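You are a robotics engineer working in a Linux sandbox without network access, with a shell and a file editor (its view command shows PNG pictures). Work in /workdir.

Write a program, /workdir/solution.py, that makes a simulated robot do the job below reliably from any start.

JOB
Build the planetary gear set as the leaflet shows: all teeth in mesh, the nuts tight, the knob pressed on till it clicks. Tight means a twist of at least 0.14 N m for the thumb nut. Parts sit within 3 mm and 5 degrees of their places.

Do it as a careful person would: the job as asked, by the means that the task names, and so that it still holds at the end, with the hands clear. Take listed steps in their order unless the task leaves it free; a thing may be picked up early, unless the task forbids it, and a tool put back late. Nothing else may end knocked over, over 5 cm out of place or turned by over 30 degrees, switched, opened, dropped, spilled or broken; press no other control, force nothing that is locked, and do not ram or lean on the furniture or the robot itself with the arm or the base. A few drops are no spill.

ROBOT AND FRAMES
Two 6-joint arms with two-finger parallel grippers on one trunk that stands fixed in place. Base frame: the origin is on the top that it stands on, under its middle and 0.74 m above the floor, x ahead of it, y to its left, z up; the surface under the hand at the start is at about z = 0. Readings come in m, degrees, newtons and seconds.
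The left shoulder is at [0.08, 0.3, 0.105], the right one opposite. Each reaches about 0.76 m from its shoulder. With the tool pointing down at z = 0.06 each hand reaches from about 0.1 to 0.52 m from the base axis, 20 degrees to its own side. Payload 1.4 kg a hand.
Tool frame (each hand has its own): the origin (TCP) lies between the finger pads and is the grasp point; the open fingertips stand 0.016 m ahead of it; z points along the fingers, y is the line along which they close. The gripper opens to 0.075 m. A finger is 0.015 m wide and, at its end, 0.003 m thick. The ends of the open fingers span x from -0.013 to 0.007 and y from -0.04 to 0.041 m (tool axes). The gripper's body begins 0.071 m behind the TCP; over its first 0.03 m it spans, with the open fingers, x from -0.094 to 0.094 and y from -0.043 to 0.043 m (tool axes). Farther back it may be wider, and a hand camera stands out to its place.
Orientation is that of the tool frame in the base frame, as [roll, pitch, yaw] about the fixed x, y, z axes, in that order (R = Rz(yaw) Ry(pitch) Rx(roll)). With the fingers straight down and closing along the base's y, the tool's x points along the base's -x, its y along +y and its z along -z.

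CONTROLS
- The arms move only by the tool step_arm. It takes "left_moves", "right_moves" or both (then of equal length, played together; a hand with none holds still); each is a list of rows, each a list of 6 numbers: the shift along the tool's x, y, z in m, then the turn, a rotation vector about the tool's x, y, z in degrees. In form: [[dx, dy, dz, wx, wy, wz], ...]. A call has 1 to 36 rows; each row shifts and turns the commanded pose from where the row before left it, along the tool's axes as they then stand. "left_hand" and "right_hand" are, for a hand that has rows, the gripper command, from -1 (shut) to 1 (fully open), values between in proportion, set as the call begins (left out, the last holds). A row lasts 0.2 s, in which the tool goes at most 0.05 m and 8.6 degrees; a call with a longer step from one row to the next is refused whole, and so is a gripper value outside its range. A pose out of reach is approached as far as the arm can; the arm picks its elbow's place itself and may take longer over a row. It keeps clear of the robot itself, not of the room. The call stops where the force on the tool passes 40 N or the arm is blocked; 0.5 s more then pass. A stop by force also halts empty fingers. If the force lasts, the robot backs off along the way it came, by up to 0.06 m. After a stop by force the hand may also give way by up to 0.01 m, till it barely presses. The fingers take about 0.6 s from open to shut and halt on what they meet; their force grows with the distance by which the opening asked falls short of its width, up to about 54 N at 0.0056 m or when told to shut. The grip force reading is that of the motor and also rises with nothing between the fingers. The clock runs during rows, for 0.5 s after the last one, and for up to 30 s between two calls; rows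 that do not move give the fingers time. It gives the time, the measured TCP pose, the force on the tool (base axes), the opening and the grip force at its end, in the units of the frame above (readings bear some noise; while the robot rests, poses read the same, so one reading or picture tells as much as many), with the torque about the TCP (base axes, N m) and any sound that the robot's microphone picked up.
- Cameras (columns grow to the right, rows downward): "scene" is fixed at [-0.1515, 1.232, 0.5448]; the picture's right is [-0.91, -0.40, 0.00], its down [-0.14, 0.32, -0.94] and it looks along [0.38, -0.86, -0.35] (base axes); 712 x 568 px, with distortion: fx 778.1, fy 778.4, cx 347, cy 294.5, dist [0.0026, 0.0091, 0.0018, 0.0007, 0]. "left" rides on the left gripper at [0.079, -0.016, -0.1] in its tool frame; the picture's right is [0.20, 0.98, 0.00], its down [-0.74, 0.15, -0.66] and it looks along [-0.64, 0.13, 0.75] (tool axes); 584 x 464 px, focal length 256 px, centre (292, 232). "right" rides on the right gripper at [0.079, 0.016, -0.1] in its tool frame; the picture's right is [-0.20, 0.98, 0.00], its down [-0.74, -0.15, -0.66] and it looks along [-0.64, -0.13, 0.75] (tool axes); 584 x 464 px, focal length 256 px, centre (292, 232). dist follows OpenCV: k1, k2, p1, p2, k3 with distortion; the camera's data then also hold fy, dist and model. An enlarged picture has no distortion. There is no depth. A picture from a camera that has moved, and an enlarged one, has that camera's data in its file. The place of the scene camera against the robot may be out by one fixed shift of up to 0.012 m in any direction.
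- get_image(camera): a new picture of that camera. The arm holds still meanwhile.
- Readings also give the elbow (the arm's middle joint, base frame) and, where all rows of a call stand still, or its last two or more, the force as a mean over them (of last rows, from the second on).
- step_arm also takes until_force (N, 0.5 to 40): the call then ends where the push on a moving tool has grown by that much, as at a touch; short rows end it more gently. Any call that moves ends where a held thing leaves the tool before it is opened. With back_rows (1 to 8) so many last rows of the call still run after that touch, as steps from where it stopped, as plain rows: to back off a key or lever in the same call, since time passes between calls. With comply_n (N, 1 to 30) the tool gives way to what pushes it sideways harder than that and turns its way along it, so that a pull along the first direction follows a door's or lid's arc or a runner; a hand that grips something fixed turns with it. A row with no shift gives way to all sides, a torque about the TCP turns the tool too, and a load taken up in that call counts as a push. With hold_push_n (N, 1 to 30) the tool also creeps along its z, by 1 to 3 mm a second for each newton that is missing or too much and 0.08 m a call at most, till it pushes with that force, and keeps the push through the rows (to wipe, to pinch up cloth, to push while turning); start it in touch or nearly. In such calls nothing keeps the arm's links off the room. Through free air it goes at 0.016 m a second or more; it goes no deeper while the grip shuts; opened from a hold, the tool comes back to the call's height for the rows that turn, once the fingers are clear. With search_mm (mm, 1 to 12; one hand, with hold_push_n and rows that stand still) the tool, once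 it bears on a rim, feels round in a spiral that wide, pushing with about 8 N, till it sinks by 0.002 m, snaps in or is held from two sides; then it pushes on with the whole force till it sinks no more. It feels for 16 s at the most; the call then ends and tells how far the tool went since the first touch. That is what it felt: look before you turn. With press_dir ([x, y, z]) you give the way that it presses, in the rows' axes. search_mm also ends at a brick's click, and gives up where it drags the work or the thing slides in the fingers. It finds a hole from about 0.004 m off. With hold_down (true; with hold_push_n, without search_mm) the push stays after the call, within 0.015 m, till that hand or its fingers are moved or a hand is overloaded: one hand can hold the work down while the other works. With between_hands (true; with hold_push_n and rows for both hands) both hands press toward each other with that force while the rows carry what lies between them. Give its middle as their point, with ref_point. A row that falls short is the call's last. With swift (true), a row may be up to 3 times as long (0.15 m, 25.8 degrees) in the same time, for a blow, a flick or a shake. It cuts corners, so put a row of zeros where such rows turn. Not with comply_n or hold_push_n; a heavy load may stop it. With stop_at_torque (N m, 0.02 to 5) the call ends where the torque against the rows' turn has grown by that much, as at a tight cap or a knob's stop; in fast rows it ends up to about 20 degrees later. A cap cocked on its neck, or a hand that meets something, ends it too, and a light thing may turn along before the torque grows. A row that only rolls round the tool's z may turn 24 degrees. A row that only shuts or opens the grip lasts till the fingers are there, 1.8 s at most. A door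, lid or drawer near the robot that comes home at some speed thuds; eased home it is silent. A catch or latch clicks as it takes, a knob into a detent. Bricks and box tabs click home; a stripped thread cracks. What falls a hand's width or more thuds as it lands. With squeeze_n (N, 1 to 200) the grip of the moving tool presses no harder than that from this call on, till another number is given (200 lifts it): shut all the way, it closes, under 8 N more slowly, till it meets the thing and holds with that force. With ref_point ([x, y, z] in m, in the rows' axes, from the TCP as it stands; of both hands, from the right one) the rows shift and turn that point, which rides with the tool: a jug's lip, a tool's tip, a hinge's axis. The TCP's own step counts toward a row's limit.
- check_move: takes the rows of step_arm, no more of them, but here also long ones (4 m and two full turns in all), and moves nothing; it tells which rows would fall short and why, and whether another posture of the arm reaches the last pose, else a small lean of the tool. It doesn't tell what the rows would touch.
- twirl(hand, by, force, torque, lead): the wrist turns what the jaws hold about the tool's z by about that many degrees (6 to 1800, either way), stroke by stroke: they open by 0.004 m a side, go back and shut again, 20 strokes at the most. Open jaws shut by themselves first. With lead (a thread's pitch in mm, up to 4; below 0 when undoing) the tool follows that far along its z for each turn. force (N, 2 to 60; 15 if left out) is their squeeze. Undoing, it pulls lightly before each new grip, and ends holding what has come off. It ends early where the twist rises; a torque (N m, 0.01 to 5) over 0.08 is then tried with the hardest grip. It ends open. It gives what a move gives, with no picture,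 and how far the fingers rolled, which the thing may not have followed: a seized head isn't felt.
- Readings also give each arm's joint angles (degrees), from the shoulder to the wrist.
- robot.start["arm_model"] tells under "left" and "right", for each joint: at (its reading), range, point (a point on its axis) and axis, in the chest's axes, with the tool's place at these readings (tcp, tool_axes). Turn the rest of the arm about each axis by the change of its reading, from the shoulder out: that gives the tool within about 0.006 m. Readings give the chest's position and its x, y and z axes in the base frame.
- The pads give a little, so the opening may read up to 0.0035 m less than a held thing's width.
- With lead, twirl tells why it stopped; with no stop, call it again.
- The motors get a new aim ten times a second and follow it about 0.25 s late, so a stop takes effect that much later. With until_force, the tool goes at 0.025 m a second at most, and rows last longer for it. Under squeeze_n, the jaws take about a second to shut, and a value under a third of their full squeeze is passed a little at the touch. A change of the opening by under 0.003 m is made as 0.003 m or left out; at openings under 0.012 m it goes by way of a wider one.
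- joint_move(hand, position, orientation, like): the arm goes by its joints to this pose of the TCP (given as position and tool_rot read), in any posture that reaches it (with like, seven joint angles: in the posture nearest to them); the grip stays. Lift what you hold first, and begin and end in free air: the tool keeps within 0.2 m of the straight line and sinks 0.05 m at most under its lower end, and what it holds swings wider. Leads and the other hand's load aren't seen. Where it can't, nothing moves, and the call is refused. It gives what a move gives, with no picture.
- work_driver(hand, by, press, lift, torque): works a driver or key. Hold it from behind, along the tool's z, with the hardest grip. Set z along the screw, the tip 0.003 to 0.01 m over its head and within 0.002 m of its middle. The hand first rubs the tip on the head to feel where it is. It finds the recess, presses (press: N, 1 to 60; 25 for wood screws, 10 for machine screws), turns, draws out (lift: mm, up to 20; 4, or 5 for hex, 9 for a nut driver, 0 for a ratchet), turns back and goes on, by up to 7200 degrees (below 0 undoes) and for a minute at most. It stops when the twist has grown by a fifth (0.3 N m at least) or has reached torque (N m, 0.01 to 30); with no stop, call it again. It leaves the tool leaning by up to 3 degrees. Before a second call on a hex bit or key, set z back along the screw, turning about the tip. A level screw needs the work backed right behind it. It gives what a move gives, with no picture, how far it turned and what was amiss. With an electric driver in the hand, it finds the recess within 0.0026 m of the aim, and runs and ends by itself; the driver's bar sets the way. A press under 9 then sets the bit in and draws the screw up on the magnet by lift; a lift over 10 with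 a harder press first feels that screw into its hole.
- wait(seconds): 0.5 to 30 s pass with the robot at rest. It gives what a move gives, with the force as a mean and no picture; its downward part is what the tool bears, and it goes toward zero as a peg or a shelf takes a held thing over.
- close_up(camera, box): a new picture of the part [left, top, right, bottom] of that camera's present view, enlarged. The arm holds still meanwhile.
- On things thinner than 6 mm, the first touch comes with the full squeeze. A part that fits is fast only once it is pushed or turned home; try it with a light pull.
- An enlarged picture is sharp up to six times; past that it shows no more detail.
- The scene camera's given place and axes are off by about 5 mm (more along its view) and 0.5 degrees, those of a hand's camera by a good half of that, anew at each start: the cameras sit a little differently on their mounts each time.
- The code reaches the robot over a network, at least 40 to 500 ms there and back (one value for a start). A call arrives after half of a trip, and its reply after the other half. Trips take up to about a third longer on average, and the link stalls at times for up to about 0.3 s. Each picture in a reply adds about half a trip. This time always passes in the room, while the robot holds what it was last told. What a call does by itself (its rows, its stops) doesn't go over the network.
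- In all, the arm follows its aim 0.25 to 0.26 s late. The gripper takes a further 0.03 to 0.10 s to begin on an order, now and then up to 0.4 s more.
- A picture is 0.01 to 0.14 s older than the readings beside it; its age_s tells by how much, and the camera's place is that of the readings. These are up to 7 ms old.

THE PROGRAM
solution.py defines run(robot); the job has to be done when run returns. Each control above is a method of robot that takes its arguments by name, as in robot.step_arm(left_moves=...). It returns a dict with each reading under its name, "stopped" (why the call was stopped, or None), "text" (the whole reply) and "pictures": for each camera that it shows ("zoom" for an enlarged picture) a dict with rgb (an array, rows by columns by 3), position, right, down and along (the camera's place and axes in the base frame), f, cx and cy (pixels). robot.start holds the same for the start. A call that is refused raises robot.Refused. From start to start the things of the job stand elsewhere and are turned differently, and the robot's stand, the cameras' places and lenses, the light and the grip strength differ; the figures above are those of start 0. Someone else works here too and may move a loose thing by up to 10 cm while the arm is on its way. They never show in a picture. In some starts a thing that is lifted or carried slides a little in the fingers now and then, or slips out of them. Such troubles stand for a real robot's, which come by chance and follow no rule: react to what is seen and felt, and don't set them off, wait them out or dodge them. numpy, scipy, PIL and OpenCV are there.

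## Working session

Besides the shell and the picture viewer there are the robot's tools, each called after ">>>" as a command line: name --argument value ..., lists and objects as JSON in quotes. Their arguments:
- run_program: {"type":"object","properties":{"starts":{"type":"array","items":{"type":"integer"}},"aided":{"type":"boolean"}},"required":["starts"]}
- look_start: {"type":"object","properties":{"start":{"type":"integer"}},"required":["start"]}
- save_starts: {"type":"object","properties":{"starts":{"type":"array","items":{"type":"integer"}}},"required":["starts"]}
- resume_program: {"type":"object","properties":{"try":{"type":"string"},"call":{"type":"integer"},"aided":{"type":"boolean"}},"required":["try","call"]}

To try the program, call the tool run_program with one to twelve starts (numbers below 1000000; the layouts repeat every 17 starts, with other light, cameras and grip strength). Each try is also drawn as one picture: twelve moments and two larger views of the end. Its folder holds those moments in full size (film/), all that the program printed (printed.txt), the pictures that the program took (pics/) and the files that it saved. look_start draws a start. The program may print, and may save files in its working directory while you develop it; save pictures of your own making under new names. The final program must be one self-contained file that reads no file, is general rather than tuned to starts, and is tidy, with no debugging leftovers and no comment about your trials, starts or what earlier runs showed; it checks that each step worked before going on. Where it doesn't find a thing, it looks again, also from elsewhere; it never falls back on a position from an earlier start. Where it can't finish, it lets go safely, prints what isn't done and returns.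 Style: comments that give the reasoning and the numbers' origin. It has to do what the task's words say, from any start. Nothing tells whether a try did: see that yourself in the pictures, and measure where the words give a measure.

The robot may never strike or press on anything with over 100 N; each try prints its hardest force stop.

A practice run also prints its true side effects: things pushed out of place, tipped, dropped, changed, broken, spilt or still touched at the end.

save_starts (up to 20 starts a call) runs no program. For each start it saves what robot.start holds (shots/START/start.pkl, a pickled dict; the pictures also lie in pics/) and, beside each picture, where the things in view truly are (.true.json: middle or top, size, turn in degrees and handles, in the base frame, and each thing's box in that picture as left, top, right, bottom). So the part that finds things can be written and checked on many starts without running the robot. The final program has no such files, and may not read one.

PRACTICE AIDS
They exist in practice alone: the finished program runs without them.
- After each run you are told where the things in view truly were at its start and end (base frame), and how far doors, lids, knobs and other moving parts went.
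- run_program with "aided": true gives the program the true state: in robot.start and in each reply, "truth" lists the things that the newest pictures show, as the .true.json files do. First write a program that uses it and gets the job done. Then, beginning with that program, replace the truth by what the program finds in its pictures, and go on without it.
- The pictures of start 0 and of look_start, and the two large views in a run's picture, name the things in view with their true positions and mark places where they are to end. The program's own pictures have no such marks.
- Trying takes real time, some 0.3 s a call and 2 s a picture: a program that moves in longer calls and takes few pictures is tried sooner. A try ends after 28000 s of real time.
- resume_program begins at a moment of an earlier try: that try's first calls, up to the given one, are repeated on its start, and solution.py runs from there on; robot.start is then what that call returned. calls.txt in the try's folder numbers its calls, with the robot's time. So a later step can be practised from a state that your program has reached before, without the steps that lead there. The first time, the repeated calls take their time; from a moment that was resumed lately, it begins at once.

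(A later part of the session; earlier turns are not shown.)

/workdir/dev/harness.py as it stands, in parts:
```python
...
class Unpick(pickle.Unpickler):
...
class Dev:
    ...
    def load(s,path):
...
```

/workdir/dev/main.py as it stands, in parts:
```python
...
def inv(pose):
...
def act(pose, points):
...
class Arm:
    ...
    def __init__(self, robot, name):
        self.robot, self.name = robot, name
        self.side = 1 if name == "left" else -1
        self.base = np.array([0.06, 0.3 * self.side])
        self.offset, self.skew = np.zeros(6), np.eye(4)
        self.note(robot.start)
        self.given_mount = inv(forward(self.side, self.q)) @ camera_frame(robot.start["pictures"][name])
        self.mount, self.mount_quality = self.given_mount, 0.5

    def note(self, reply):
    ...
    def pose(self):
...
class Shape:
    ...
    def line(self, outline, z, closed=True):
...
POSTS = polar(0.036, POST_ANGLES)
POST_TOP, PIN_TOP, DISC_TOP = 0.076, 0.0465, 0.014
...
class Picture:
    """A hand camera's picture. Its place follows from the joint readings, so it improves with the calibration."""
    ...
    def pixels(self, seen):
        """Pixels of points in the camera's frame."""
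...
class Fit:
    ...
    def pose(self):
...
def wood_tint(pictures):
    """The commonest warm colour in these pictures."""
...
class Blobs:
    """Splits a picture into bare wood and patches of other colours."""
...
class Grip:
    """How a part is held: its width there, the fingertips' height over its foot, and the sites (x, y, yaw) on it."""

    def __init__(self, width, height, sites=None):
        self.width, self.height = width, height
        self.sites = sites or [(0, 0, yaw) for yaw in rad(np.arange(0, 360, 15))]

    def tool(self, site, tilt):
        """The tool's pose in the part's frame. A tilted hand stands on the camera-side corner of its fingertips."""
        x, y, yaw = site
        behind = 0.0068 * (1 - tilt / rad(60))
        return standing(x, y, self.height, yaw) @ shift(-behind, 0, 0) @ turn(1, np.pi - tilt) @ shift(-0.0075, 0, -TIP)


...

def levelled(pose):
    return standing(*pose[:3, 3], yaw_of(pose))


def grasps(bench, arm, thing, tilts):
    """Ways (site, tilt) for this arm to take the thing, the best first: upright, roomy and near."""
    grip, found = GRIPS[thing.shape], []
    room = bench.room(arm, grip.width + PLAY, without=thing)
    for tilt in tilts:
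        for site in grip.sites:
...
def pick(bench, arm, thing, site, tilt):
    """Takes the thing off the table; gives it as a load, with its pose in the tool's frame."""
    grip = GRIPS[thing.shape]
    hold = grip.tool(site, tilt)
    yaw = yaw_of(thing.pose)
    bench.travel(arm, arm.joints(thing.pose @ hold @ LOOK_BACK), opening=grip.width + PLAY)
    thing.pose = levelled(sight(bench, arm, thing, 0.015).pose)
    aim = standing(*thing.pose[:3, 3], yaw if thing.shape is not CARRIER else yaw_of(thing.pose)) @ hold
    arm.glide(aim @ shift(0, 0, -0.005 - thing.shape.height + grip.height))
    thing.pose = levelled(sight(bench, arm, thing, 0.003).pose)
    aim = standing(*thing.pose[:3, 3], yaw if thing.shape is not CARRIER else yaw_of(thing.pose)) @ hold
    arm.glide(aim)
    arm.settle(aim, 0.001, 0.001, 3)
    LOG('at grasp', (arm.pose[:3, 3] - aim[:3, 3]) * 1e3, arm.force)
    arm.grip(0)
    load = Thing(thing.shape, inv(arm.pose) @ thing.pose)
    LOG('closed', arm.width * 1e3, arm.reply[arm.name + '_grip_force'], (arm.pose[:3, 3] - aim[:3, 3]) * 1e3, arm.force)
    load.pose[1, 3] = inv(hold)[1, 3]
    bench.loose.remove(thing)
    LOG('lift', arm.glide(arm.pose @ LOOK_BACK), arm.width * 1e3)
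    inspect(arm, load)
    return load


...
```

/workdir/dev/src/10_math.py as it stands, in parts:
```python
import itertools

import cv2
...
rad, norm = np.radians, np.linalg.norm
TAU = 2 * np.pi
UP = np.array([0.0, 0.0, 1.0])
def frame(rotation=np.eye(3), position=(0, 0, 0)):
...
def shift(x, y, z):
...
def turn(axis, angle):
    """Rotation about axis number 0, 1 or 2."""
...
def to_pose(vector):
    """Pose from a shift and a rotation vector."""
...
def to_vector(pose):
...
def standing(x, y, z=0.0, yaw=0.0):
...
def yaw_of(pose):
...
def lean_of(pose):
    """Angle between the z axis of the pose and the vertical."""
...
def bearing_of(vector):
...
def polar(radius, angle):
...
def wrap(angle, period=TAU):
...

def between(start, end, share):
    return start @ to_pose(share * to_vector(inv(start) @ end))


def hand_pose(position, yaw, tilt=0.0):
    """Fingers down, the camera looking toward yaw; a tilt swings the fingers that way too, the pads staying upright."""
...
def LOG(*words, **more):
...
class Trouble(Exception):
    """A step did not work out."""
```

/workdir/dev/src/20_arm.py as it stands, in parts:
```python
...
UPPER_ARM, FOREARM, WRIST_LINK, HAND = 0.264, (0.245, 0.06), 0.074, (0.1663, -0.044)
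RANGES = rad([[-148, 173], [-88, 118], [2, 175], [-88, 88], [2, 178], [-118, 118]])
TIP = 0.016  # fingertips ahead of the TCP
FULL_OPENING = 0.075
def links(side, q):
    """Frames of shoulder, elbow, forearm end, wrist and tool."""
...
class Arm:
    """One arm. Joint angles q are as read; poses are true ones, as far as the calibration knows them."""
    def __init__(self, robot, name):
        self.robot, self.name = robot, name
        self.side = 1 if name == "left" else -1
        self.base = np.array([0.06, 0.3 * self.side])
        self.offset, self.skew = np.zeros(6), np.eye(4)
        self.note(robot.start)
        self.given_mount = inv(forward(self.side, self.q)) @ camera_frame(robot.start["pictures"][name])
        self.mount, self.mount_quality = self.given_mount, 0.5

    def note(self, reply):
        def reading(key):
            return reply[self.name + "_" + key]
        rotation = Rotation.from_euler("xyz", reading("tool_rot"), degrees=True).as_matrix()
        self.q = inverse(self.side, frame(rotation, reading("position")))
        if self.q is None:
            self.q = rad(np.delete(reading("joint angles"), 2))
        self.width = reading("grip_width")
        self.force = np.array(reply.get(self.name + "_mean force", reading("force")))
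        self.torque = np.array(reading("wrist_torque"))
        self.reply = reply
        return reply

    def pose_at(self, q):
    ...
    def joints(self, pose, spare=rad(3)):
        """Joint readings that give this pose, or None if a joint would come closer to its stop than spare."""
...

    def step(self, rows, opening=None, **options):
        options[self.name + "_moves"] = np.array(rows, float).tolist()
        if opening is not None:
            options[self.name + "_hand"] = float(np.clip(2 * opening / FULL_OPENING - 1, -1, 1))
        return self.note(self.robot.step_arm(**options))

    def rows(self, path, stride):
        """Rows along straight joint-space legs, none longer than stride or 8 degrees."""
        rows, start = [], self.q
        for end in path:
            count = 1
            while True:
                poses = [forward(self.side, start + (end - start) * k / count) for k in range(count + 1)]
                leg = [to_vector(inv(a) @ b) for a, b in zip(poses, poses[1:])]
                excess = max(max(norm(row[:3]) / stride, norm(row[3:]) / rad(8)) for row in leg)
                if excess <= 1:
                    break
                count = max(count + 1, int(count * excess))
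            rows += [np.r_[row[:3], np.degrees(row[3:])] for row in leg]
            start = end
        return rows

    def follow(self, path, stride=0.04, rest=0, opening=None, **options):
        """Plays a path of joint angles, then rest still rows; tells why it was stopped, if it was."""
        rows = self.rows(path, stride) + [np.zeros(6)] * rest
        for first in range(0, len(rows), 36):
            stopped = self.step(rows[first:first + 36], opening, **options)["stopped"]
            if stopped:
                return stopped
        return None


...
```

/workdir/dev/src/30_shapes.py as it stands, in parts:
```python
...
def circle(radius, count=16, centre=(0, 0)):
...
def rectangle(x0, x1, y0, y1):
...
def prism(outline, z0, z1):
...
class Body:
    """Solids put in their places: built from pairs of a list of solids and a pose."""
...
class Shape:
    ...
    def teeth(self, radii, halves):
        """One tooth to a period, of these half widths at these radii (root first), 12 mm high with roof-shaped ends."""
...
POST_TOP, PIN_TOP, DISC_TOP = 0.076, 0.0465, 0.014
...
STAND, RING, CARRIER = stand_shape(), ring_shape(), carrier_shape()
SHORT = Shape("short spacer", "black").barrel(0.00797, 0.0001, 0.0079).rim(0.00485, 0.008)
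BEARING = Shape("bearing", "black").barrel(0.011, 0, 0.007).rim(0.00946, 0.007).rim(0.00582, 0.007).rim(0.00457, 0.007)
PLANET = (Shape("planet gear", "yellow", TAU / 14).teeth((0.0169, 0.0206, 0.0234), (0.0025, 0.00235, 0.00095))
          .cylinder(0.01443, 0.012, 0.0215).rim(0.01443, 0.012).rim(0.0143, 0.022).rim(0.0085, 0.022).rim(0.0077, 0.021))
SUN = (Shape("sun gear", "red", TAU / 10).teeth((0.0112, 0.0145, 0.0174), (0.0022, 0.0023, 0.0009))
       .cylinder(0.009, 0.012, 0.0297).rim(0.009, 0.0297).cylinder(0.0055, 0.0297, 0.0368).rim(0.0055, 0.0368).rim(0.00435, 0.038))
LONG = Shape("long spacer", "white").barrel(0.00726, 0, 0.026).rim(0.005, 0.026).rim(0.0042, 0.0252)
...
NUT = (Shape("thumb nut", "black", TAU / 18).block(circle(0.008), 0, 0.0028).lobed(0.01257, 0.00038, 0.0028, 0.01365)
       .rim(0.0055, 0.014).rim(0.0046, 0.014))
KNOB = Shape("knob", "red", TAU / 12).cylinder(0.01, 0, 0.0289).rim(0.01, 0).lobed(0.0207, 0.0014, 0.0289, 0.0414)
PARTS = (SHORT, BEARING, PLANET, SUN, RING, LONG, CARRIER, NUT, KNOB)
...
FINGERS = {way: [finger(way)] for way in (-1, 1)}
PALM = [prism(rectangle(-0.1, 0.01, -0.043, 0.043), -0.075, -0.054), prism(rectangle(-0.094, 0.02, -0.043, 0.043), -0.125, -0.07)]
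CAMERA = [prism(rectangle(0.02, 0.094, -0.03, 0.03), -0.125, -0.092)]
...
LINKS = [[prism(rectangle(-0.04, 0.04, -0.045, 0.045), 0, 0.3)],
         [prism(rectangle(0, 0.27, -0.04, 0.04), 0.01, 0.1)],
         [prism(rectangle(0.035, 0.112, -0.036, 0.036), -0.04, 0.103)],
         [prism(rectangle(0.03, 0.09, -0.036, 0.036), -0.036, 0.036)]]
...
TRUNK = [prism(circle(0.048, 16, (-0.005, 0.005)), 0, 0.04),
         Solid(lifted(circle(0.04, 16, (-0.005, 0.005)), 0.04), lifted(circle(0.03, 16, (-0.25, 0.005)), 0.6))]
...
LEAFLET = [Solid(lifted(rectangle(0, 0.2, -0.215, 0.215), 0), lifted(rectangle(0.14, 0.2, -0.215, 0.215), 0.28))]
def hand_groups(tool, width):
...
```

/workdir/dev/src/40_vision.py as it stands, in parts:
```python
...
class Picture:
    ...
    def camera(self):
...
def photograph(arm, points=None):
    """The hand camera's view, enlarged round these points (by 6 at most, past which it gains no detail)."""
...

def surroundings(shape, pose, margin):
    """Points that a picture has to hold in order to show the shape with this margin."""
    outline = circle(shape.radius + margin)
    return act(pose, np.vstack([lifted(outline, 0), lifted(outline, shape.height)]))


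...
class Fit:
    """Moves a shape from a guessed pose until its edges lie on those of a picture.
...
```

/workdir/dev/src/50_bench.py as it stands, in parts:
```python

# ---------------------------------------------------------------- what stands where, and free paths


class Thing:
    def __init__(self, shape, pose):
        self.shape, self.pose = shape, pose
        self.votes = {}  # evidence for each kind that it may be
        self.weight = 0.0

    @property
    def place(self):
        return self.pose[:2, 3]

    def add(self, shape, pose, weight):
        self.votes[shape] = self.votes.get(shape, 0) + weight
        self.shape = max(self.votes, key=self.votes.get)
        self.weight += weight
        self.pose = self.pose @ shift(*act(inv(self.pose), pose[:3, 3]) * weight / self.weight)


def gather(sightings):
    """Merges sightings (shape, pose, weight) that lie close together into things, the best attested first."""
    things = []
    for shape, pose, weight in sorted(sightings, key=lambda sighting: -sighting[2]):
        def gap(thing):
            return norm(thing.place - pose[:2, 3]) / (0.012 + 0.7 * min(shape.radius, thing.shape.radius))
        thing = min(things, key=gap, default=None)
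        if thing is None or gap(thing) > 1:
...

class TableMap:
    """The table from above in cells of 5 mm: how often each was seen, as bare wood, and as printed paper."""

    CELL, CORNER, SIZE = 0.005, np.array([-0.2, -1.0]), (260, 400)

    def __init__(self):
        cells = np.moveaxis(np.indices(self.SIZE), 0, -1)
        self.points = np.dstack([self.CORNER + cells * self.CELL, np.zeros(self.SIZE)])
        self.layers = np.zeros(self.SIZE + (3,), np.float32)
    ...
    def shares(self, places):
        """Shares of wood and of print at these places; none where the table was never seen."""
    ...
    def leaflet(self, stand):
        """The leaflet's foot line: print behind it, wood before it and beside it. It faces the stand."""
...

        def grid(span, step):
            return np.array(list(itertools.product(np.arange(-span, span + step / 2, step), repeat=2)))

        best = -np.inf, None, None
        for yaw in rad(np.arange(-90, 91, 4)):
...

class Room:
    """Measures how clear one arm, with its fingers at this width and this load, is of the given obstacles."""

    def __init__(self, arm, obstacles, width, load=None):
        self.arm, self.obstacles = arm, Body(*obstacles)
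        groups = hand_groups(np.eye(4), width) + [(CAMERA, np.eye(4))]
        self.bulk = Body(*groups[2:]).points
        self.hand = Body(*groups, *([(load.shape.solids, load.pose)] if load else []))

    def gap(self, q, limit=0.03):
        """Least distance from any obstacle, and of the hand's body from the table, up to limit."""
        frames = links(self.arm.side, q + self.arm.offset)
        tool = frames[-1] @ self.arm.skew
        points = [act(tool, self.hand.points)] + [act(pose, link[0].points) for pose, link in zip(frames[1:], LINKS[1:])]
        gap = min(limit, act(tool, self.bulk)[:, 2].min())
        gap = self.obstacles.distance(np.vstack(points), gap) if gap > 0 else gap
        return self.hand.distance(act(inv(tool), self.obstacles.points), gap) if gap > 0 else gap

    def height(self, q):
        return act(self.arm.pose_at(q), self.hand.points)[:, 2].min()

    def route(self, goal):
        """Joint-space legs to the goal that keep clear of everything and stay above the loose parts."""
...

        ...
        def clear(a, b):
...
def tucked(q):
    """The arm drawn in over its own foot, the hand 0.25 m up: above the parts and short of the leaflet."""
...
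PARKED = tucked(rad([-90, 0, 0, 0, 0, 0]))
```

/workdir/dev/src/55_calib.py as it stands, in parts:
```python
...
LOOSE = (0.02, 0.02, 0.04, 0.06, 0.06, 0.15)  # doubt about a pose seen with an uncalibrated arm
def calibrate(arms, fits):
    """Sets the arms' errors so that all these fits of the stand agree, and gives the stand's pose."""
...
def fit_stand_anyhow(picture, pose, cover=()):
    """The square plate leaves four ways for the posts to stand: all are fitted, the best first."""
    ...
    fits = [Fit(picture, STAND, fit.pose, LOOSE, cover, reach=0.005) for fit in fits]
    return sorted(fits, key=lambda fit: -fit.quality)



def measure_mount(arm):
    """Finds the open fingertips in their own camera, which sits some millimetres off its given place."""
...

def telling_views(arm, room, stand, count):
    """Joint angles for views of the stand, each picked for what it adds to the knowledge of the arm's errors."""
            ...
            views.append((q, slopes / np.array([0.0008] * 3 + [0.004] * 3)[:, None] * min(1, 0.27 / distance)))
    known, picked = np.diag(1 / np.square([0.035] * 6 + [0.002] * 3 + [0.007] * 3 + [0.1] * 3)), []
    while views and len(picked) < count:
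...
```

View /workdir/dev/a.png

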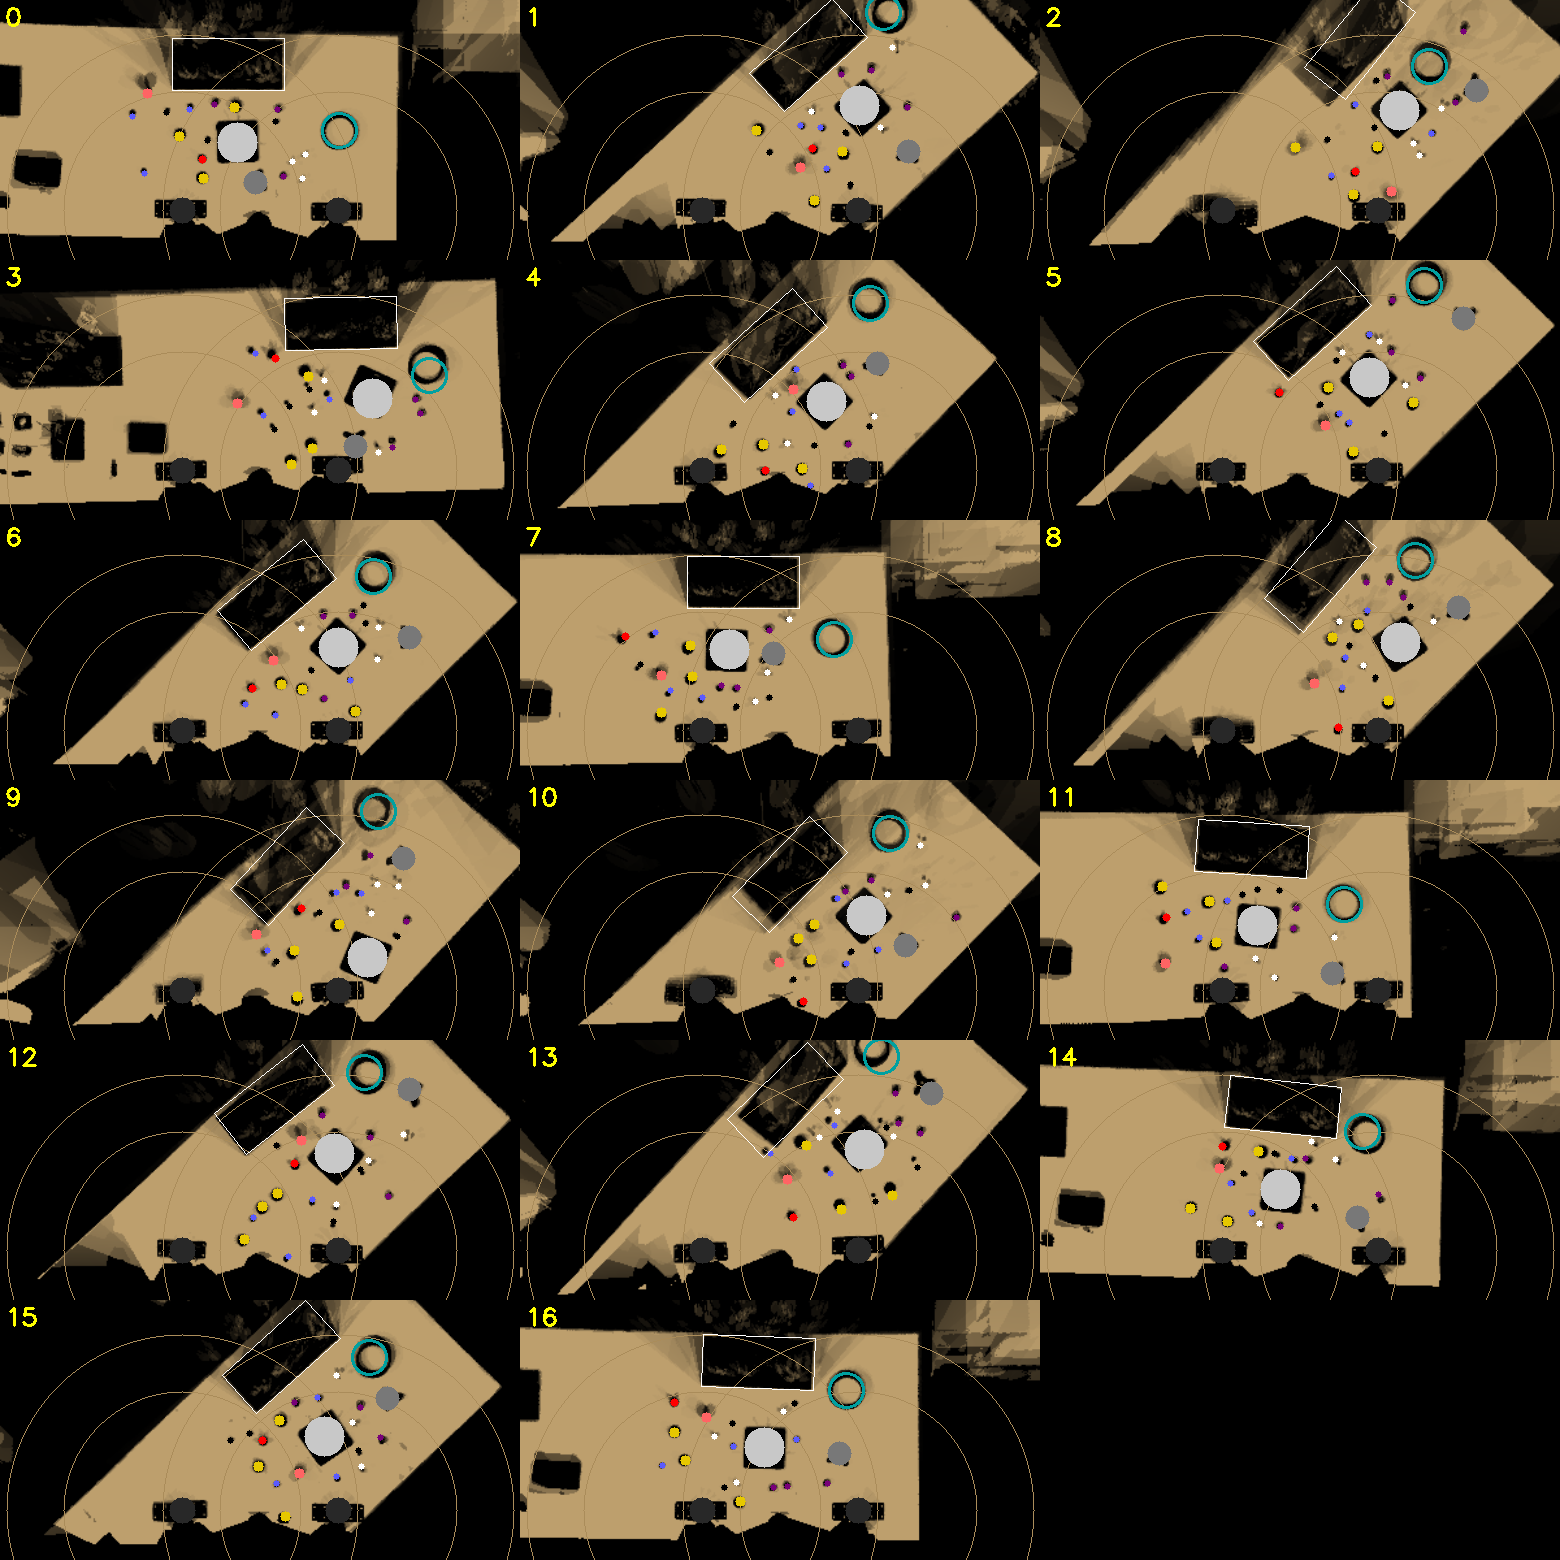

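```bash
cd /workdir/dev; cat > t.py <<'E'
from harness import *
from rec import *
class R: pass
def bench(path):
    u=Unpick(open(path,'rb'));u.robot=R();b,start,n=u.load();u.robot.start=start;return b
if __name__=='__main__':
  b=bench('/workdir/runs/018_start14/state158.pkl');a=b.arms[0];n=0
  for name,k,r in load('/workdir/runs/018_start14'):
    if name in('mark','start'): continue
    n+=1
    if n in(155,173,174,175,197):
        a.note(r);T=inv(a.pose)@b.stand
        print(n,a.width,'posts tops in tool',[(act(T,[*p,POST_TOP])*1e3).round().tolist() for p in POSTS],'F',a.pose[:3,:3].T@a.force,'T',a.pose[:3,:3].T@a.torque)
E
python t.py
```

```text
Traceback (most recent call last):
  File "/workdir/dev/t.py", line 12, in <module>
    a.note(r);T=inv(a.pose)@b.stand
                ^^^
NameError: name 'inv' is not defined. Did you mean: 'int'?
```

```bash
cd /workdir/dev; sed -i 's/^from rec import \*/from rec import *\nfrom main import */' t.py; python t.py; cp t.py ld.py; ls ../runs/018_start14/film | head -20; python - <<'E'
from ld import *
# a wide picture of the open hand, seen by the other arm or the scene camera, for checking the hand model
import glob;print(len(glob.glob('/workdir/runs/018_start14/pics/*')), sorted(glob.glob('/workdir/runs/018_start14/pics/*'))[:4])
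E
```

```text
155 0.0143 posts tops in tool [[-3.0, 0.0, -45.0], [60.0, 0.0, -46.0], [28.0, -54.0, -46.0]] F [ 0.899  0.25  -0.766] T [ 0.026  0.018 -0.   ]
173 0.0143 posts tops in tool [[-62.0, 15.0, -38.0], [-1.0, -1.0, -40.0], [-46.0, -45.0, -38.0]] F [-0.683 -0.029 -7.412] T [-0.088 -0.438 -0.027]
174 0.0143 posts tops in tool [[-62.0, 16.0, -39.0], [-2.0, -0.0, -41.0], [-46.0, -44.0, -39.0]] F [ -0.269  -0.441 -10.397] T [-0.147 -0.588  0.036]
175 0.0143 posts tops in tool [[-62.0, 16.0, -39.0], [-2.0, -0.0, -41.0], [-46.0, -44.0, -40.0]] F [  3.176  -0.767 -12.507] T [-0.186 -0.882 -0.032]
197 0.0143 posts tops in tool [[-17.0, 61.0, -43.0], [43.0, 44.0, -45.0], [-2.0, 0.0, -43.0]] F [ 0.065 -0.283 -0.822] T [-0.049 -0.001  0.042]
00_0s.png
01_24s.png
02_40s.png
03_65s.png
04_109s.png
05_135s.png
06_170s.png
07_199s.png
08_247s.png
09_306s.png
10_360s.png
11_439s.png
298 ['/workdir/runs/018_start14/pics/000_left.json', '/workdir/runs/018_start14/pics/000_left.png', '/workdir/runs/018_start14/pics/000_right.json', '/workdir/runs/018_start14/pics/000_right.png']
```

```bash
cd /workdir/dev; python - <<'E'
from ld import *
b=bench('/workdir/runs/018_start14/state158.pkl');a=b.arms[0]
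st=a.robot.start;a.note(st);p=Picture(a,st['pictures'][a.name]);S=2.4
im=cv2.resize(np.clip((p.rgb/255.)**.55*255,0,255).astype(np.uint8),None,fx=S,fy=S,interpolation=cv2.INTER_CUBIC)
px=lambda P:((p.pixels(act(inv(a.mount),P))+.5)*S).astype(np.int32)
for y in(.0375,-.0375):
  for x in np.arange(-.1,.021,.02):
    u=px([[x,y,.02],[x,y,-.06]]);cv2.line(im,u[0],u[1],(0,255,0),1);cv2.putText(im,'x%d'%round(x*1e3),u[0],0,.45,(255,255,0),1)
  for z in np.arange(-.06,.021,.02):
    u=px([[-.1,y,z],[.02,y,z]]);cv2.line(im,u[0],u[1],(0,200,255),1);cv2.putText(im,'z%d'%round(z*1e3),u[0]+(0,14),0,.45,(255,100,100),1)
cv2.imwrite('a.png',im[450:,:,::-1])
E
```

```text
(no output)
```

View /workdir/dev/a.png

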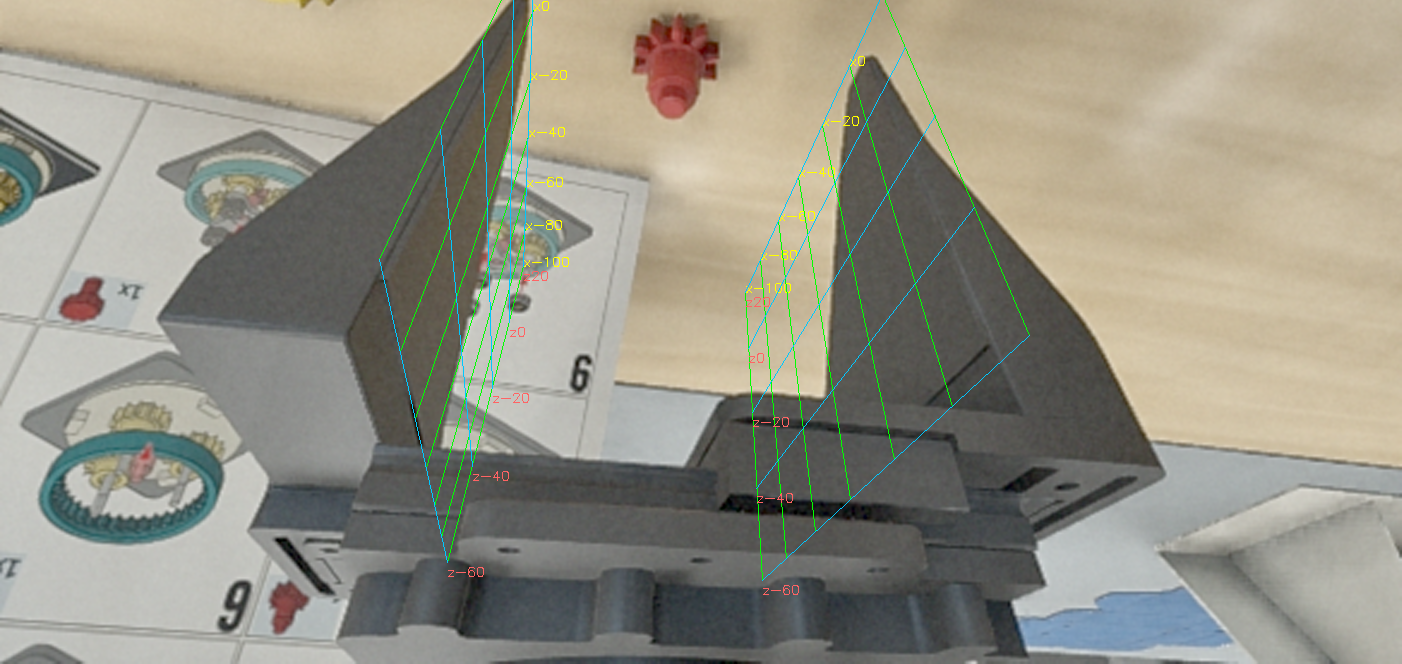

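```bash
cd /workdir/dev; mkdir -p old; cp -r src old/src_1230; python - <<'E'
import re
def sub(p,a,b,n=1):
    s=open(p).read();assert a in s,(p,a);open(p,'w').write(s.replace(a,b,n))
p='src/10_math.py'
sub(p,'''def between(start''','''def levelled(pose):
    return standing(*pose[:3, 3], yaw_of(pose))


def grid(span, step):
    return np.array(list(itertools.product(np.arange(-span, span + step / 2, step), repeat=2)))


def between(start''')
p='src/20_arm.py'
sub(p,"RANGES = rad([[-148, 173], [-88, 118], [2, 175],","# The elbow is straight at 14 degrees; it is kept from there, where the arm can't be steered.\nRANGES = rad([[-148, 173], [-88, 118], [24, 175],")
sub(p,"        self.note(robot.start)\n","        self.load = None  # the Thing in the fingers, with its pose in the tool's frame\n        self.heard = \"\"\n        self.note(robot.start)\n")
sub(p,"        self.reply = reply\n        return reply\n","        self.heard += str(reply.get(\"heard\", \"\"))\n        self.reply = reply\n")
s=open(p).read()
s=s[:s.index("    def step(self")]+'''    def step(self, rows, opening=None, expected=None, **options):
        """Plays rows. Tells whether the expected kind of stop came; any other stop is trouble."""
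        options[self.name + "_moves"] = np.array(rows, float).tolist()
        if opening is not None:
            options[self.name + "_hand"] = float(np.clip(2 * opening / FULL_OPENING - 1, -1, 1))
        try:
            reply = self.robot.step_arm(**options)
        except self.robot.Refused as refusal:
            raise Trouble("a move was refused: %s" % refusal)
        self.note(reply)
        if self.load and self.width < 0.004:
            raise Trouble("the %s slipped out" % self.load.shape.name)
        if reply["stopped"] and not (expected and expected in reply["stopped"]):
            raise Trouble(reply["stopped"])
        return bool(reply["stopped"])

'''+s[s.index("    def rows(self"):s.index("    def follow(self")]+'''    def follow(self, path, stride=0.04, rest=0, **options):
        """Plays a path of joint angles, then rest still rows."""
        if any(q is None for q in path):
            raise Trouble("the %s arm can't reach" % self.name)
        rows = self.rows(path, stride) + [np.zeros(6)] * rest
        return any(self.step(rows[first:first + 36], **options) for first in range(0, len(rows), 36))

    def line_to(self, pose):
        """Joint angles along the straight way from here to a pose."""
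        start = self.pose
        count = 1 + int(norm(pose[:3, 3] - start[:3, 3]) / 0.015 + norm(to_vector(inv(start) @ pose)[3:]) / 0.1)
        return [self.joints(between(start, pose, (k + 1) / count), rad(-2)) for k in range(count)]

    def glide(self, pose, stride=0.015, rest=1, **options):
        return self.follow(self.line_to(pose), stride, rest, **options)

    def settle(self, pose, sideways, upward, tries=5):
        """The joints' friction leaves the hand a little off its aim: the rest is commanded until it is there."""
        for _ in range(tries):
            miss = pose[:3, 3] - self.pose[:3, 3]
            if norm(miss[:2]) < sideways and abs(miss[2]) < upward and norm(to_vector(inv(pose) @ self.pose)[3:]) < rad(0.7):
                return
            self.glide(pose)

    def sink(self, depth):
        """Goes straight down by depth, or till it bears on something: free, the hand trails by 5 mm at most."""
        goal, owed = self.pose[2, 3] - depth, 0
        while self.pose[2, 3] > goal + 0.001 and owed < 0.005:
            aim = shift(0, 0, -min(self.pose[2, 3] - goal + 0.001, 0.012)) @ self.pose
            self.glide(aim, 0.005, 2)
            owed += self.pose[2, 3] - aim[2, 3]
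            LOG('  sink', (self.pose[2, 3] - goal) * 1e3, 'owed', owed * 1e3, self.force)

    def ease(self):
        """Takes a downward push off. The arm yields 1 to 2 mm for each newton, so this never lifts it clear."""
        for _ in range(5):
            if self.force[2] < 3.5:
                return
            self.glide(shift(0, 0, 0.0008 * self.force[2]) @ self.pose, 0.005, 2)

    def grip(self, opening):
        self.step(np.zeros((3, 6)), opening)
'''
open(p,'w').write(s)
p='src/30_shapes.py'
sub(p,"PALM = [prism(rectangle(-0.1, 0.01, -0.043, 0.043), -0.075, -0.054), prism(rectangle(-0.094, 0.02, -0.043, 0.043), -0.125, -0.07)]",
"""# The fingers' brackets, their rails and the gripper's body.
PALM = [prism(rectangle(-0.08, -0.042, -0.035, 0.035), -0.06, -0.036),
        prism(rectangle(-0.1, 0.01, -0.043, 0.043), -0.075, -0.054),
        prism(rectangle(-0.094, 0.02, -0.043, 0.043), -0.125, -0.07)]""")
p='src/40_vision.py'
sub(p,'''def surroundings(shape''','''def overview(arm):
    """The upper half of the hand camera's view, which the fingers leave free, at twice the size."""
    tiles = [arm.robot.close_up(camera=arm.name, box=[x, 0, x + 292, 232])["pictures"]["zoom"] for x in (0, 292)]
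    return Picture(arm, {**tiles[0], "rgb": np.hstack([tile["rgb"] for tile in tiles])})


def surroundings(shape''')
open(p,'a').write('''

PRESENT = 0.45  # a part that is there fits with a quality of 0.55 to 1, one that isn't with 0.35 at most


def fit_any_turn(picture, shape, guess, doubt, cover=(), search=0.0):
    """The best fit from first guesses whose teeth or lobes stand 3 mm apart."""
    count = int(np.clip(np.ceil(shape.period * shape.radius / 0.003), 1, 12))
    angles = [wrap(k / count, 1) * shape.period for k in range(count)]
    return max((Fit(picture, shape, guess @ turn(2, angle), doubt, cover, search) for angle in angles), key=lambda fit: fit.quality)


def leeway(shape, place, lean):
    """The doubt about a part's pose: of its place, of its lean, and of its turn if that shows."""
    return [place] * 3 + [lean] * 2 + [0.2 if shape.period else 1e-4]
''')
p='src/50_bench.py'
s=open(p).read()
s='''

# ---------------------------------------------------------------- what stands where, and free paths


class Thing:
    def __init__(self, shape, pose):
        self.shape, self.pose = shape, pose
        self.votes = {}  # evidence for each kind that it may be
        self.misses = 0  # how often a close look did not bear it out

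    @property
    def place(self):
        return self.pose[:2, 3]

    @property
    def weight(self):
        return sum(self.votes.values())

    def add(self, shape, pose, weight):
        share = weight / (self.weight + weight)
        self.votes[shape] = self.votes.get(shape, 0) + weight
        self.shape = max(self.votes, key=self.votes.get)
        self.pose = standing(*self.place + share * (pose[:2, 3] - self.place), 0, yaw_of(pose if share > 0.5 else self.pose))


'''+s[s.index("class TableMap"):]
s=s.replace('''        def grid(span, step):
            return np.array(list(itertools.product(np.arange(-span, span + step / 2, step), repeat=2)))

''','')
s=s[:s.index("class Room")]+'''class Room:
    """Measures how clear one arm, with its fingers at this width and this load, is of the given obstacles."""

    UPPER = Body((LINKS[0], np.eye(4)))

    def __init__(self, arm, obstacles, width, load=None):
        self.arm, self.obstacles = arm, Body(*obstacles)
        groups = hand_groups(np.eye(4), width) + [(CAMERA, np.eye(4))]
        self.bulk = Body(*groups[2:]).points
        self.hand = Body(*groups, *([(load.shape.solids, load.pose)] if load else []))

    def gap(self, q, limit=0.03):
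        """Least distance from any obstacle, and of the hand's body from the table and its own upper arm, up to limit."""
        frames = links(self.arm.side, q + self.arm.offset)
        tool = frames[-1] @ self.arm.skew
        points = [act(tool, self.hand.points)] + [act(pose, link[0].points) for pose, link in zip(frames[1:], LINKS[1:])]
        gap = min(limit, act(tool, self.bulk)[:, 2].min())
        gap = self.UPPER.distance(act(inv(frames[0]), points[0]), gap) if gap > -0.004 else gap
        gap = self.obstacles.distance(np.vstack(points), gap) if gap > -0.004 else gap
        return self.hand.distance(act(inv(tool), self.obstacles.points), gap) if gap > -0.004 else gap

'''+s[s.index("    def height(self, q)"):]
s=s.replace("q[5]]\n\n\n\nPARKED","q[5]]\n\n\nPARKED")
open(p,'w').write(s)
p='src/55_calib.py'
s=open(p).read()
s=s.replace("-fit.quality)\n\n\n\ndef measure","-fit.quality)\n\n\ndef measure")
s=s[:s.index("def telling_views")]+'''def viewpoints(room, target, chance, count):
    """Random joint angles, well clear of everything, from which the target shows above the fingertips."""
    arm, sight, found = room.arm, np.array([0, -0.45, 1]) / np.hypot(0.45, 1), []
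    for _ in range(4000):
        rotation = hand_pose((0, 0, 0), chance.uniform(0, TAU), chance.uniform(-0.3, 0.8)) @ turn(0, chance.uniform(-0.5, 0.5))
        distance = chance.uniform(0.2, 0.3 + 0.4 * norm(target[:2] - arm.base))
        pose = frame(position=target - act(rotation @ arm.mount, distance * sight)) @ rotation
        q = arm.joints(pose, rad(8)) if pose[2, 3] > 0.13 and len(found) < count else None
        if q is not None and room.gap(q, 0.04) >= 0.04:
            found.append((q, distance))
    return found


def telling_views(room, stand, chance, count):
    """Joint angles for views of the stand, each picked for what it adds to the knowledge of the arm's errors."""
    arm, views = room.arm, []
    for q, distance in viewpoints(room, stand[:3, 3] + 0.03 * UP, chance, 120):
        seen = inv(stand) @ arm.pose_at(q)
        nudged = [arm.pose_at(q + 1e-4 * unit) for unit in np.eye(6)]
        nudged += [arm.pose_at(q) @ to_pose(1e-4 * unit) for unit in np.eye(6)]
        nudged += [standing(*1e-4 * unit) @ arm.pose_at(q) for unit in np.eye(4)[[0, 1, 3]]]
        slopes = np.array([to_vector(inv(stand) @ other @ inv(seen)) for other in nudged]).T / 1e-4
        views.append((q, slopes / np.array([0.0008] * 3 + [0.004] * 3)[:, None] * min(1, 0.27 / distance)))
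'''+s[s.index("    known, picked ="):]
open(p,'w').write(s)
E
cat > src/60_world.py <<'E'


# ---------------------------------------------------------------- the bench as a whole


class Bench:
    """What is known of the bench, and the arms' ways across it."""

    def __init__(self, robot):
        self.arms = [Arm(robot, name) for name in ("left", "right")]  # after the survey, the builder comes first
        self.stand = self.leaflet = None
        self.loose = []  # things on the table
        self.built = []  # things on the stand, with poses in the stand's frame
        self.table, self.tints = TableMap(), {}
        self.stale = False  # whether things were taken since the table was mapped
        self.chance = np.random.default_rng(0)

    @property
    def builder(self):
        return self.arms[0]

    def other(self, arm):
        return self.arms[arm is self.arms[0]]

    def work(self):
        """The stand and what is on it."""
        return [(STAND.solids, self.stand)] + [(thing.shape.solids, self.stand @ thing.pose) for thing in self.built]

    def around(self, without=None):
        return [thing for thing in self.loose if thing is not without and thing.weight > 0.03]

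    def room(self, arm, width, load=None, without=None):
        other = self.other(arm)
        obstacles = [(TRUNK, np.eye(4))] + self.work() + [(LEAFLET, self.leaflet)] * (self.leaflet is not None)
        obstacles += [(thing.shape.solids, thing.pose) for thing in self.around(without)]
        obstacles += list(zip(LINKS, links(other.side, PARKED + other.offset))) + hand_groups(other.pose_at(PARKED), other.width)
        return Room(arm, obstacles, width, load)

    def travel(self, arm, q, opening=None):
        """Moves an arm through free air. Only one arm is out at a time."""
        if q is not PARKED:
            self.park(self.other(arm))
        path = None if q is None else self.room(arm, max(arm.width, opening or 0), arm.load).route(q)
        if path is None:
            raise Trouble("the %s arm has no free way" % arm.name)
        arm.follow(path, rest=1, opening=opening)
        if np.abs(arm.q - q).max() > rad(8):
            raise Trouble("the %s arm fell short" % arm.name)

    def park(self, arm):
        if np.abs(arm.q - PARKED).max() > rad(8):
            self.travel(arm, PARKED)

    def sweep(self, arm):
        """Pictures of the arm's side of the table, from high over its foot, looking left and then right of it."""
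        pictures = []
        for each in self.arms:
            self.park(each)
        for roll, azimuths in ((-100, range(-90, 52, 20)), (80, range(70, -72, -20))):
            for azimuth in azimuths:
                arm.follow([tucked(rad([azimuth, 0, 0, 0, 0, roll]))], rest=1)
                pictures.append(overview(arm))
        arm.follow([PARKED])
        self.tints[arm.name] = wood_tint(pictures)
        return pictures

    def blobs(self, picture):
        return Blobs(picture, self.tints[picture.arm.name])

    def notice(self, pictures):
        """Adds these pictures to the map of the table, and what they show to the loose things."""
        sightings = []
        for picture in pictures:
            blobs, eye = self.blobs(picture), picture.camera[:3, 3]
            self.table.add(blobs)
            for shape, pose, overlap in blobs.things():
                # A sighting counts for more the better it matches, the nearer the camera and the nearer the stand.
                offset = act(inv(self.stand), pose[:3, 3])
                weight = overlap ** 4 * min(1, (0.45 / norm(pose[:3, 3] - eye)) ** 4) * np.exp(-(norm(offset) / 0.65) ** 6)
                if shape is not STAND and np.abs(offset).max() > 0.08 and norm(pose[:2, 3] - picture.arm.base) < 0.9:
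                    sightings.append((shape, pose, weight))
        for shape, pose, weight in sorted(sightings, key=lambda sighting: -sighting[2]):
            gaps = [norm(thing.place - pose[:2, 3]) / (0.012 + 0.7 * min(shape.radius, thing.shape.radius)) for thing in self.loose]
            if min(gaps, default=2) > 1:
                self.loose.append(Thing(shape, pose))
                gaps.append(0)
            self.loose[np.argmin(gaps)].add(shape, pose, weight + 1e-9)
        LOG('things', [(t.shape.name[:5], (t.place * 1e3).round().astype(int).tolist(), round(float(t.weight), 2)) for t in self.around()])

    def chart(self, pictures):
        self.table, self.loose = TableMap(), []
        self.notice(pictures)
        self.leaflet = self.table.leaflet(self.stand[:2, 3])

    def look_at(self, arm, place):
        """A wide picture of a place from one of its nearer and steeper viewpoints, another one each time."""
        views = viewpoints(self.room(arm, arm.width, arm.load), np.r_[place, 0], self.chance, 12)
        if not views:
            raise Trouble("the %s arm can't look there" % arm.name)
        self.travel(arm, min(views, key=lambda view: abs(view[1] - 0.33) - 0.2 * (arm.pose_at(view[0]) @ arm.mount)[2, 3] / view[1])[0])
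        picture = overview(arm)
        LOG('look', picture=picture)
        return picture

    def look_round(self, place, count=2):
        arm = min(self.arms, key=lambda arm: norm(arm.base - place) + 0.15 * (arm is not self.builder))
        self.notice([self.look_at(arm, place) for _ in range(count)])

    def search(self, round_number):
        """Looks for things again: by sweeps as at first, and in every other round from close by, all round the stand."""
        if round_number % 2 == 0:
            self.notice([picture for arm in self.arms for picture in self.sweep(arm)])
            return
        places = self.stand[:2, 3] + np.vstack([circle(0.17, 6), circle(0.4, 10)])
        for place in places[self.table.shares(places[:, None] + circle(0.06, 8))[..., 0].max(1) > 0.5]:
            with contextlib.suppress(Trouble):
                self.look_round(place, 1)

    def survey(self):
        """Finds everything, and with the stand as a gauge, the errors of both arms."""
        for arm in self.arms:
            measure_mount(arm)
            arm.follow([tucked(arm.q * (1, 0, 0, 0, 0, 0)), PARKED])
        pictures, fits = [], []
        while not fits:
            if len(pictures) > 64:
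                raise Trouble("the stand is not to be seen")
            pictures += [picture for arm in self.arms for picture in self.sweep(arm)]
            fits = [fit_stand_anyhow(picture, pose)[0] for picture in pictures
                    for shape, pose, _ in self.blobs(picture).things() if shape is STAND]
            fits = sorted([fit for fit in fits if fit.quality > 0.75], key=lambda fit: -fit.quality * fit.count)
        fits = [fit for fit in fits if (np.abs(to_vector(inv(fits[0].pose) @ fit.pose)) < [0.15] * 3 + [0.4] * 3).all()]
        self.stand = calibrate(self.arms, fits)
        self.arms.sort(key=lambda arm: norm(arm.base - self.stand[:2, 3]))
        self.chart(pictures)
        for arm in self.arms:
            for q in telling_views(self.room(arm, FULL_OPENING), self.stand, self.chance, 8):
                with contextlib.suppress(Trouble):
                    self.travel(arm, q)
                if arm.mount_quality < 0.9:
                    measure_mount(arm)
                known = sum(fit.picture.arm is arm for fit in fits) > 1
                picture = photograph(arm, surroundings(STAND, self.stand, 0.01 if known else 0.06))
                fit = Fit(picture, STAND, self.stand, LOOSE, search=0.02 if known else 0.06, reach=0.01)
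                fit = Fit(picture, STAND, fit.pose, LOOSE, reach=0.003)
                LOG('view', arm.name, fit=fit)
                if fit.quality > 0.7:
                    fits.append(fit)
                    self.stand = calibrate(self.arms, fits)
            self.park(arm)
        self.chart(pictures)

    def view_stand(self, arm):
        """The stand's pose as this arm sees it from where it is: its remaining errors cancel near here."""
        picture = photograph(arm, surroundings(STAND, self.stand, -0.02))
        cover = self.work()[1:] + ([(arm.load.shape.solids, arm.pose @ arm.load.pose)] if arm.load else [])
        fit = Fit(picture, STAND, self.stand, (0.003, 0.003, 0.002, 0.004, 0.004, 0.02), cover, search=0.004)
        LOG('stand', to_vector(inv(self.stand) @ fit.pose) * 1e3, fit=fit)
        if fit.quality < 0.5:
            raise Astray("the stand is not where it was")
        self.stand = standing(*fit.pose[:2, 3], 0, yaw_of(fit.pose))
        return fit.pose

    def find_stand(self):
        """Finds the stand again, with what is on it, within 0.1 m of where it was."""
        for _ in range(3):
            picture, fits = self.look_at(self.builder, self.stand[:2, 3]), []
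            for offset in np.vstack([(0, 0), circle(0.07, 6)]):
                pose = shift(*offset, 0) @ self.stand
                for search, reach in ((0.045, 0.012), (0, 0.005), (0, 0.002)):
                    cover = [(thing.shape.solids, pose @ thing.pose) for thing in self.built]
                    fit = Fit(picture, STAND, pose, (0.02, 0.02, 0.003, 0.006, 0.006, 0.15), cover, search, reach)
                    pose = standing(*fit.pose[:2, 3], 0, yaw_of(fit.pose))
                fits.append((fit.quality * (fit.count > 80), pose, fit))
            quality, pose, fit = max(fits, key=lambda found: found[0])
            LOG('found stand', to_vector(inv(self.stand) @ pose) * 1e3, fit=fit)
            if quality > 0.6:
                self.stand = pose
                return
        raise Trouble("the stand is not to be seen")
E
python - <<'E'
p='/workdir/dev/src/10_math.py';s=open(p).read()
s=s.replace("import itertools\n","import contextlib\nimport itertools\n").replace('''    """A step did not work out."""
''','''    """A step did not work out."""


class Astray(Trouble):
    """The stand is not where it was."""
''')
open(p,'w').write(s)
E
cat > src/70_handle.py <<'E'


# ---------------------------------------------------------------- picking up and putting down


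class Grip:
    """How a part is held: its width there, the fingertips' height over its foot, and the sites (x, y, yaw) on it.

    Each site serves again after each of so many equal turns about the part's axis.
    """

    def __init__(self, width, height, sites=((0, 0, 0),), turns=24):
        self.width, self.height, self.sites = width, height, sites
        self.turns = np.arange(turns) * TAU / turns

    def holds(self, tilt):
        """The tool's poses in the part's frame. A tilted hand stands on one corner of its fingertips."""
        corner, behind = (0.0075, 0.0068) if tilt >= 0 else (-0.006, -0.0068)
        tool = shift(-behind * (1 - abs(tilt) / rad(60)), 0, 0) @ turn(1, np.pi - tilt) @ shift(-corner, 0, -TIP)
        return [standing(x, y, self.height, yaw) @ tool for x, y, yaw in self.sites]


# Gears are held by their hubs, the ring by its wall, the carrier by an arm, and the long spacer above a planet's hub.
GRIPS = {
    SHORT: Grip(0.016, 0.0015),
    BEARING: Grip(0.022, 0.001),
    PLANET: Grip(0.029, 0.014),
    SUN: Grip(0.018, 0.02),
    RING: Grip(0.013, 0.0025, [(0.0612, 0, TAU / 4), (0.0612, 0, -TAU / 4)]),
    LONG: Grip(0.0146, 0.0185),
    CARRIER: Grip(0.022, 0.001, [(0, 0.03, TAU / 4), (0, 0.03, -TAU / 4)], 3),
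    NUT: Grip(0.026, 0.004),
    KNOB: Grip(0.042, 0.030),
}
PLAY = 0.012  # how much wider than a part the fingers stand when they come down round it
RELEASE = 0.005  # and when they let it go on the stand
LOOK = 0.055  # height from which a part on the table is looked at; above all loose parts
ENTRY = POST_TOP + 0.012  # height of a part's foot on its way over the posts
# Tilting the hand lengthens its reach, but takes the camera down: past 30 degrees it sees the stand too flat.
MOUNT_TILTS = rad([0, 10, 20, 30])
TILTS = rad([0, 10, 20, 30, -15, 40, -25, 45, 50, 55])


def raised(tool, height, slant=0.5):
    """The tool lifted by this height, and drawn back against its tilt, which spares reach."""
    return shift(*-slant * height * tool[:2, 2], height) @ tool


def stations(room, poses, hold, heights, slant, least, enough):
    """Those poses of a part that the hand can serve, with a gap of at least least at all these heights.

    The best come first: with a gap of enough, and with the wrist near its middle.
    """
    found = []
    for pose in poses:
        path = [room.arm.joints(raised(pose @ hold, height, slant), rad(5)) for height in heights]
        if all(q is not None for q in path):
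            gap = enough
            for q in path:
                gap = room.gap(q, gap) if gap > least else gap
            if gap > least:
                found.append((0.3 * abs(path[0][5]) - 3 * gap / enough, pose))
    return [pose for _, pose in sorted(found, key=lambda station: station[0])]


def turned(shape, pose):
    return [pose @ turn(2, angle) for angle in GRIPS[shape].turns]


def table_stations(bench, arm, thing, hold, poses, least=0.003):
    room = bench.room(arm, GRIPS[thing.shape].width + PLAY, without=thing)
    return stations(room, poses, hold, (0, 0.02, LOOK), 0.5, least, 0.015)


def stand_stations(bench, shape, hold, seat, least=0.001):
    room = bench.room(bench.builder, GRIPS[shape].width + RELEASE)
    return stations(room, turned(shape, bench.stand @ seat), hold, np.linspace(0, ENTRY - seat[2, 3], 4), 0, least, 0.006)


def sight(bench, arm, thing, search):
    """Corrects a loose part's pose from an enlarged picture. If it isn't there, the surroundings are looked over."""
    picture = photograph(arm, surroundings(thing.shape, thing.pose, search + 0.002))

    def fit_as(shape):
        doubt = np.multiply(leeway(shape, 0.01, 0.01), (1, 1, 0.3, 1, 1, 1))
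        return (fit_any_turn if search > 0.005 else Fit)(picture, shape, thing.pose, doubt, search=search)

    fit = fit_as(thing.shape)
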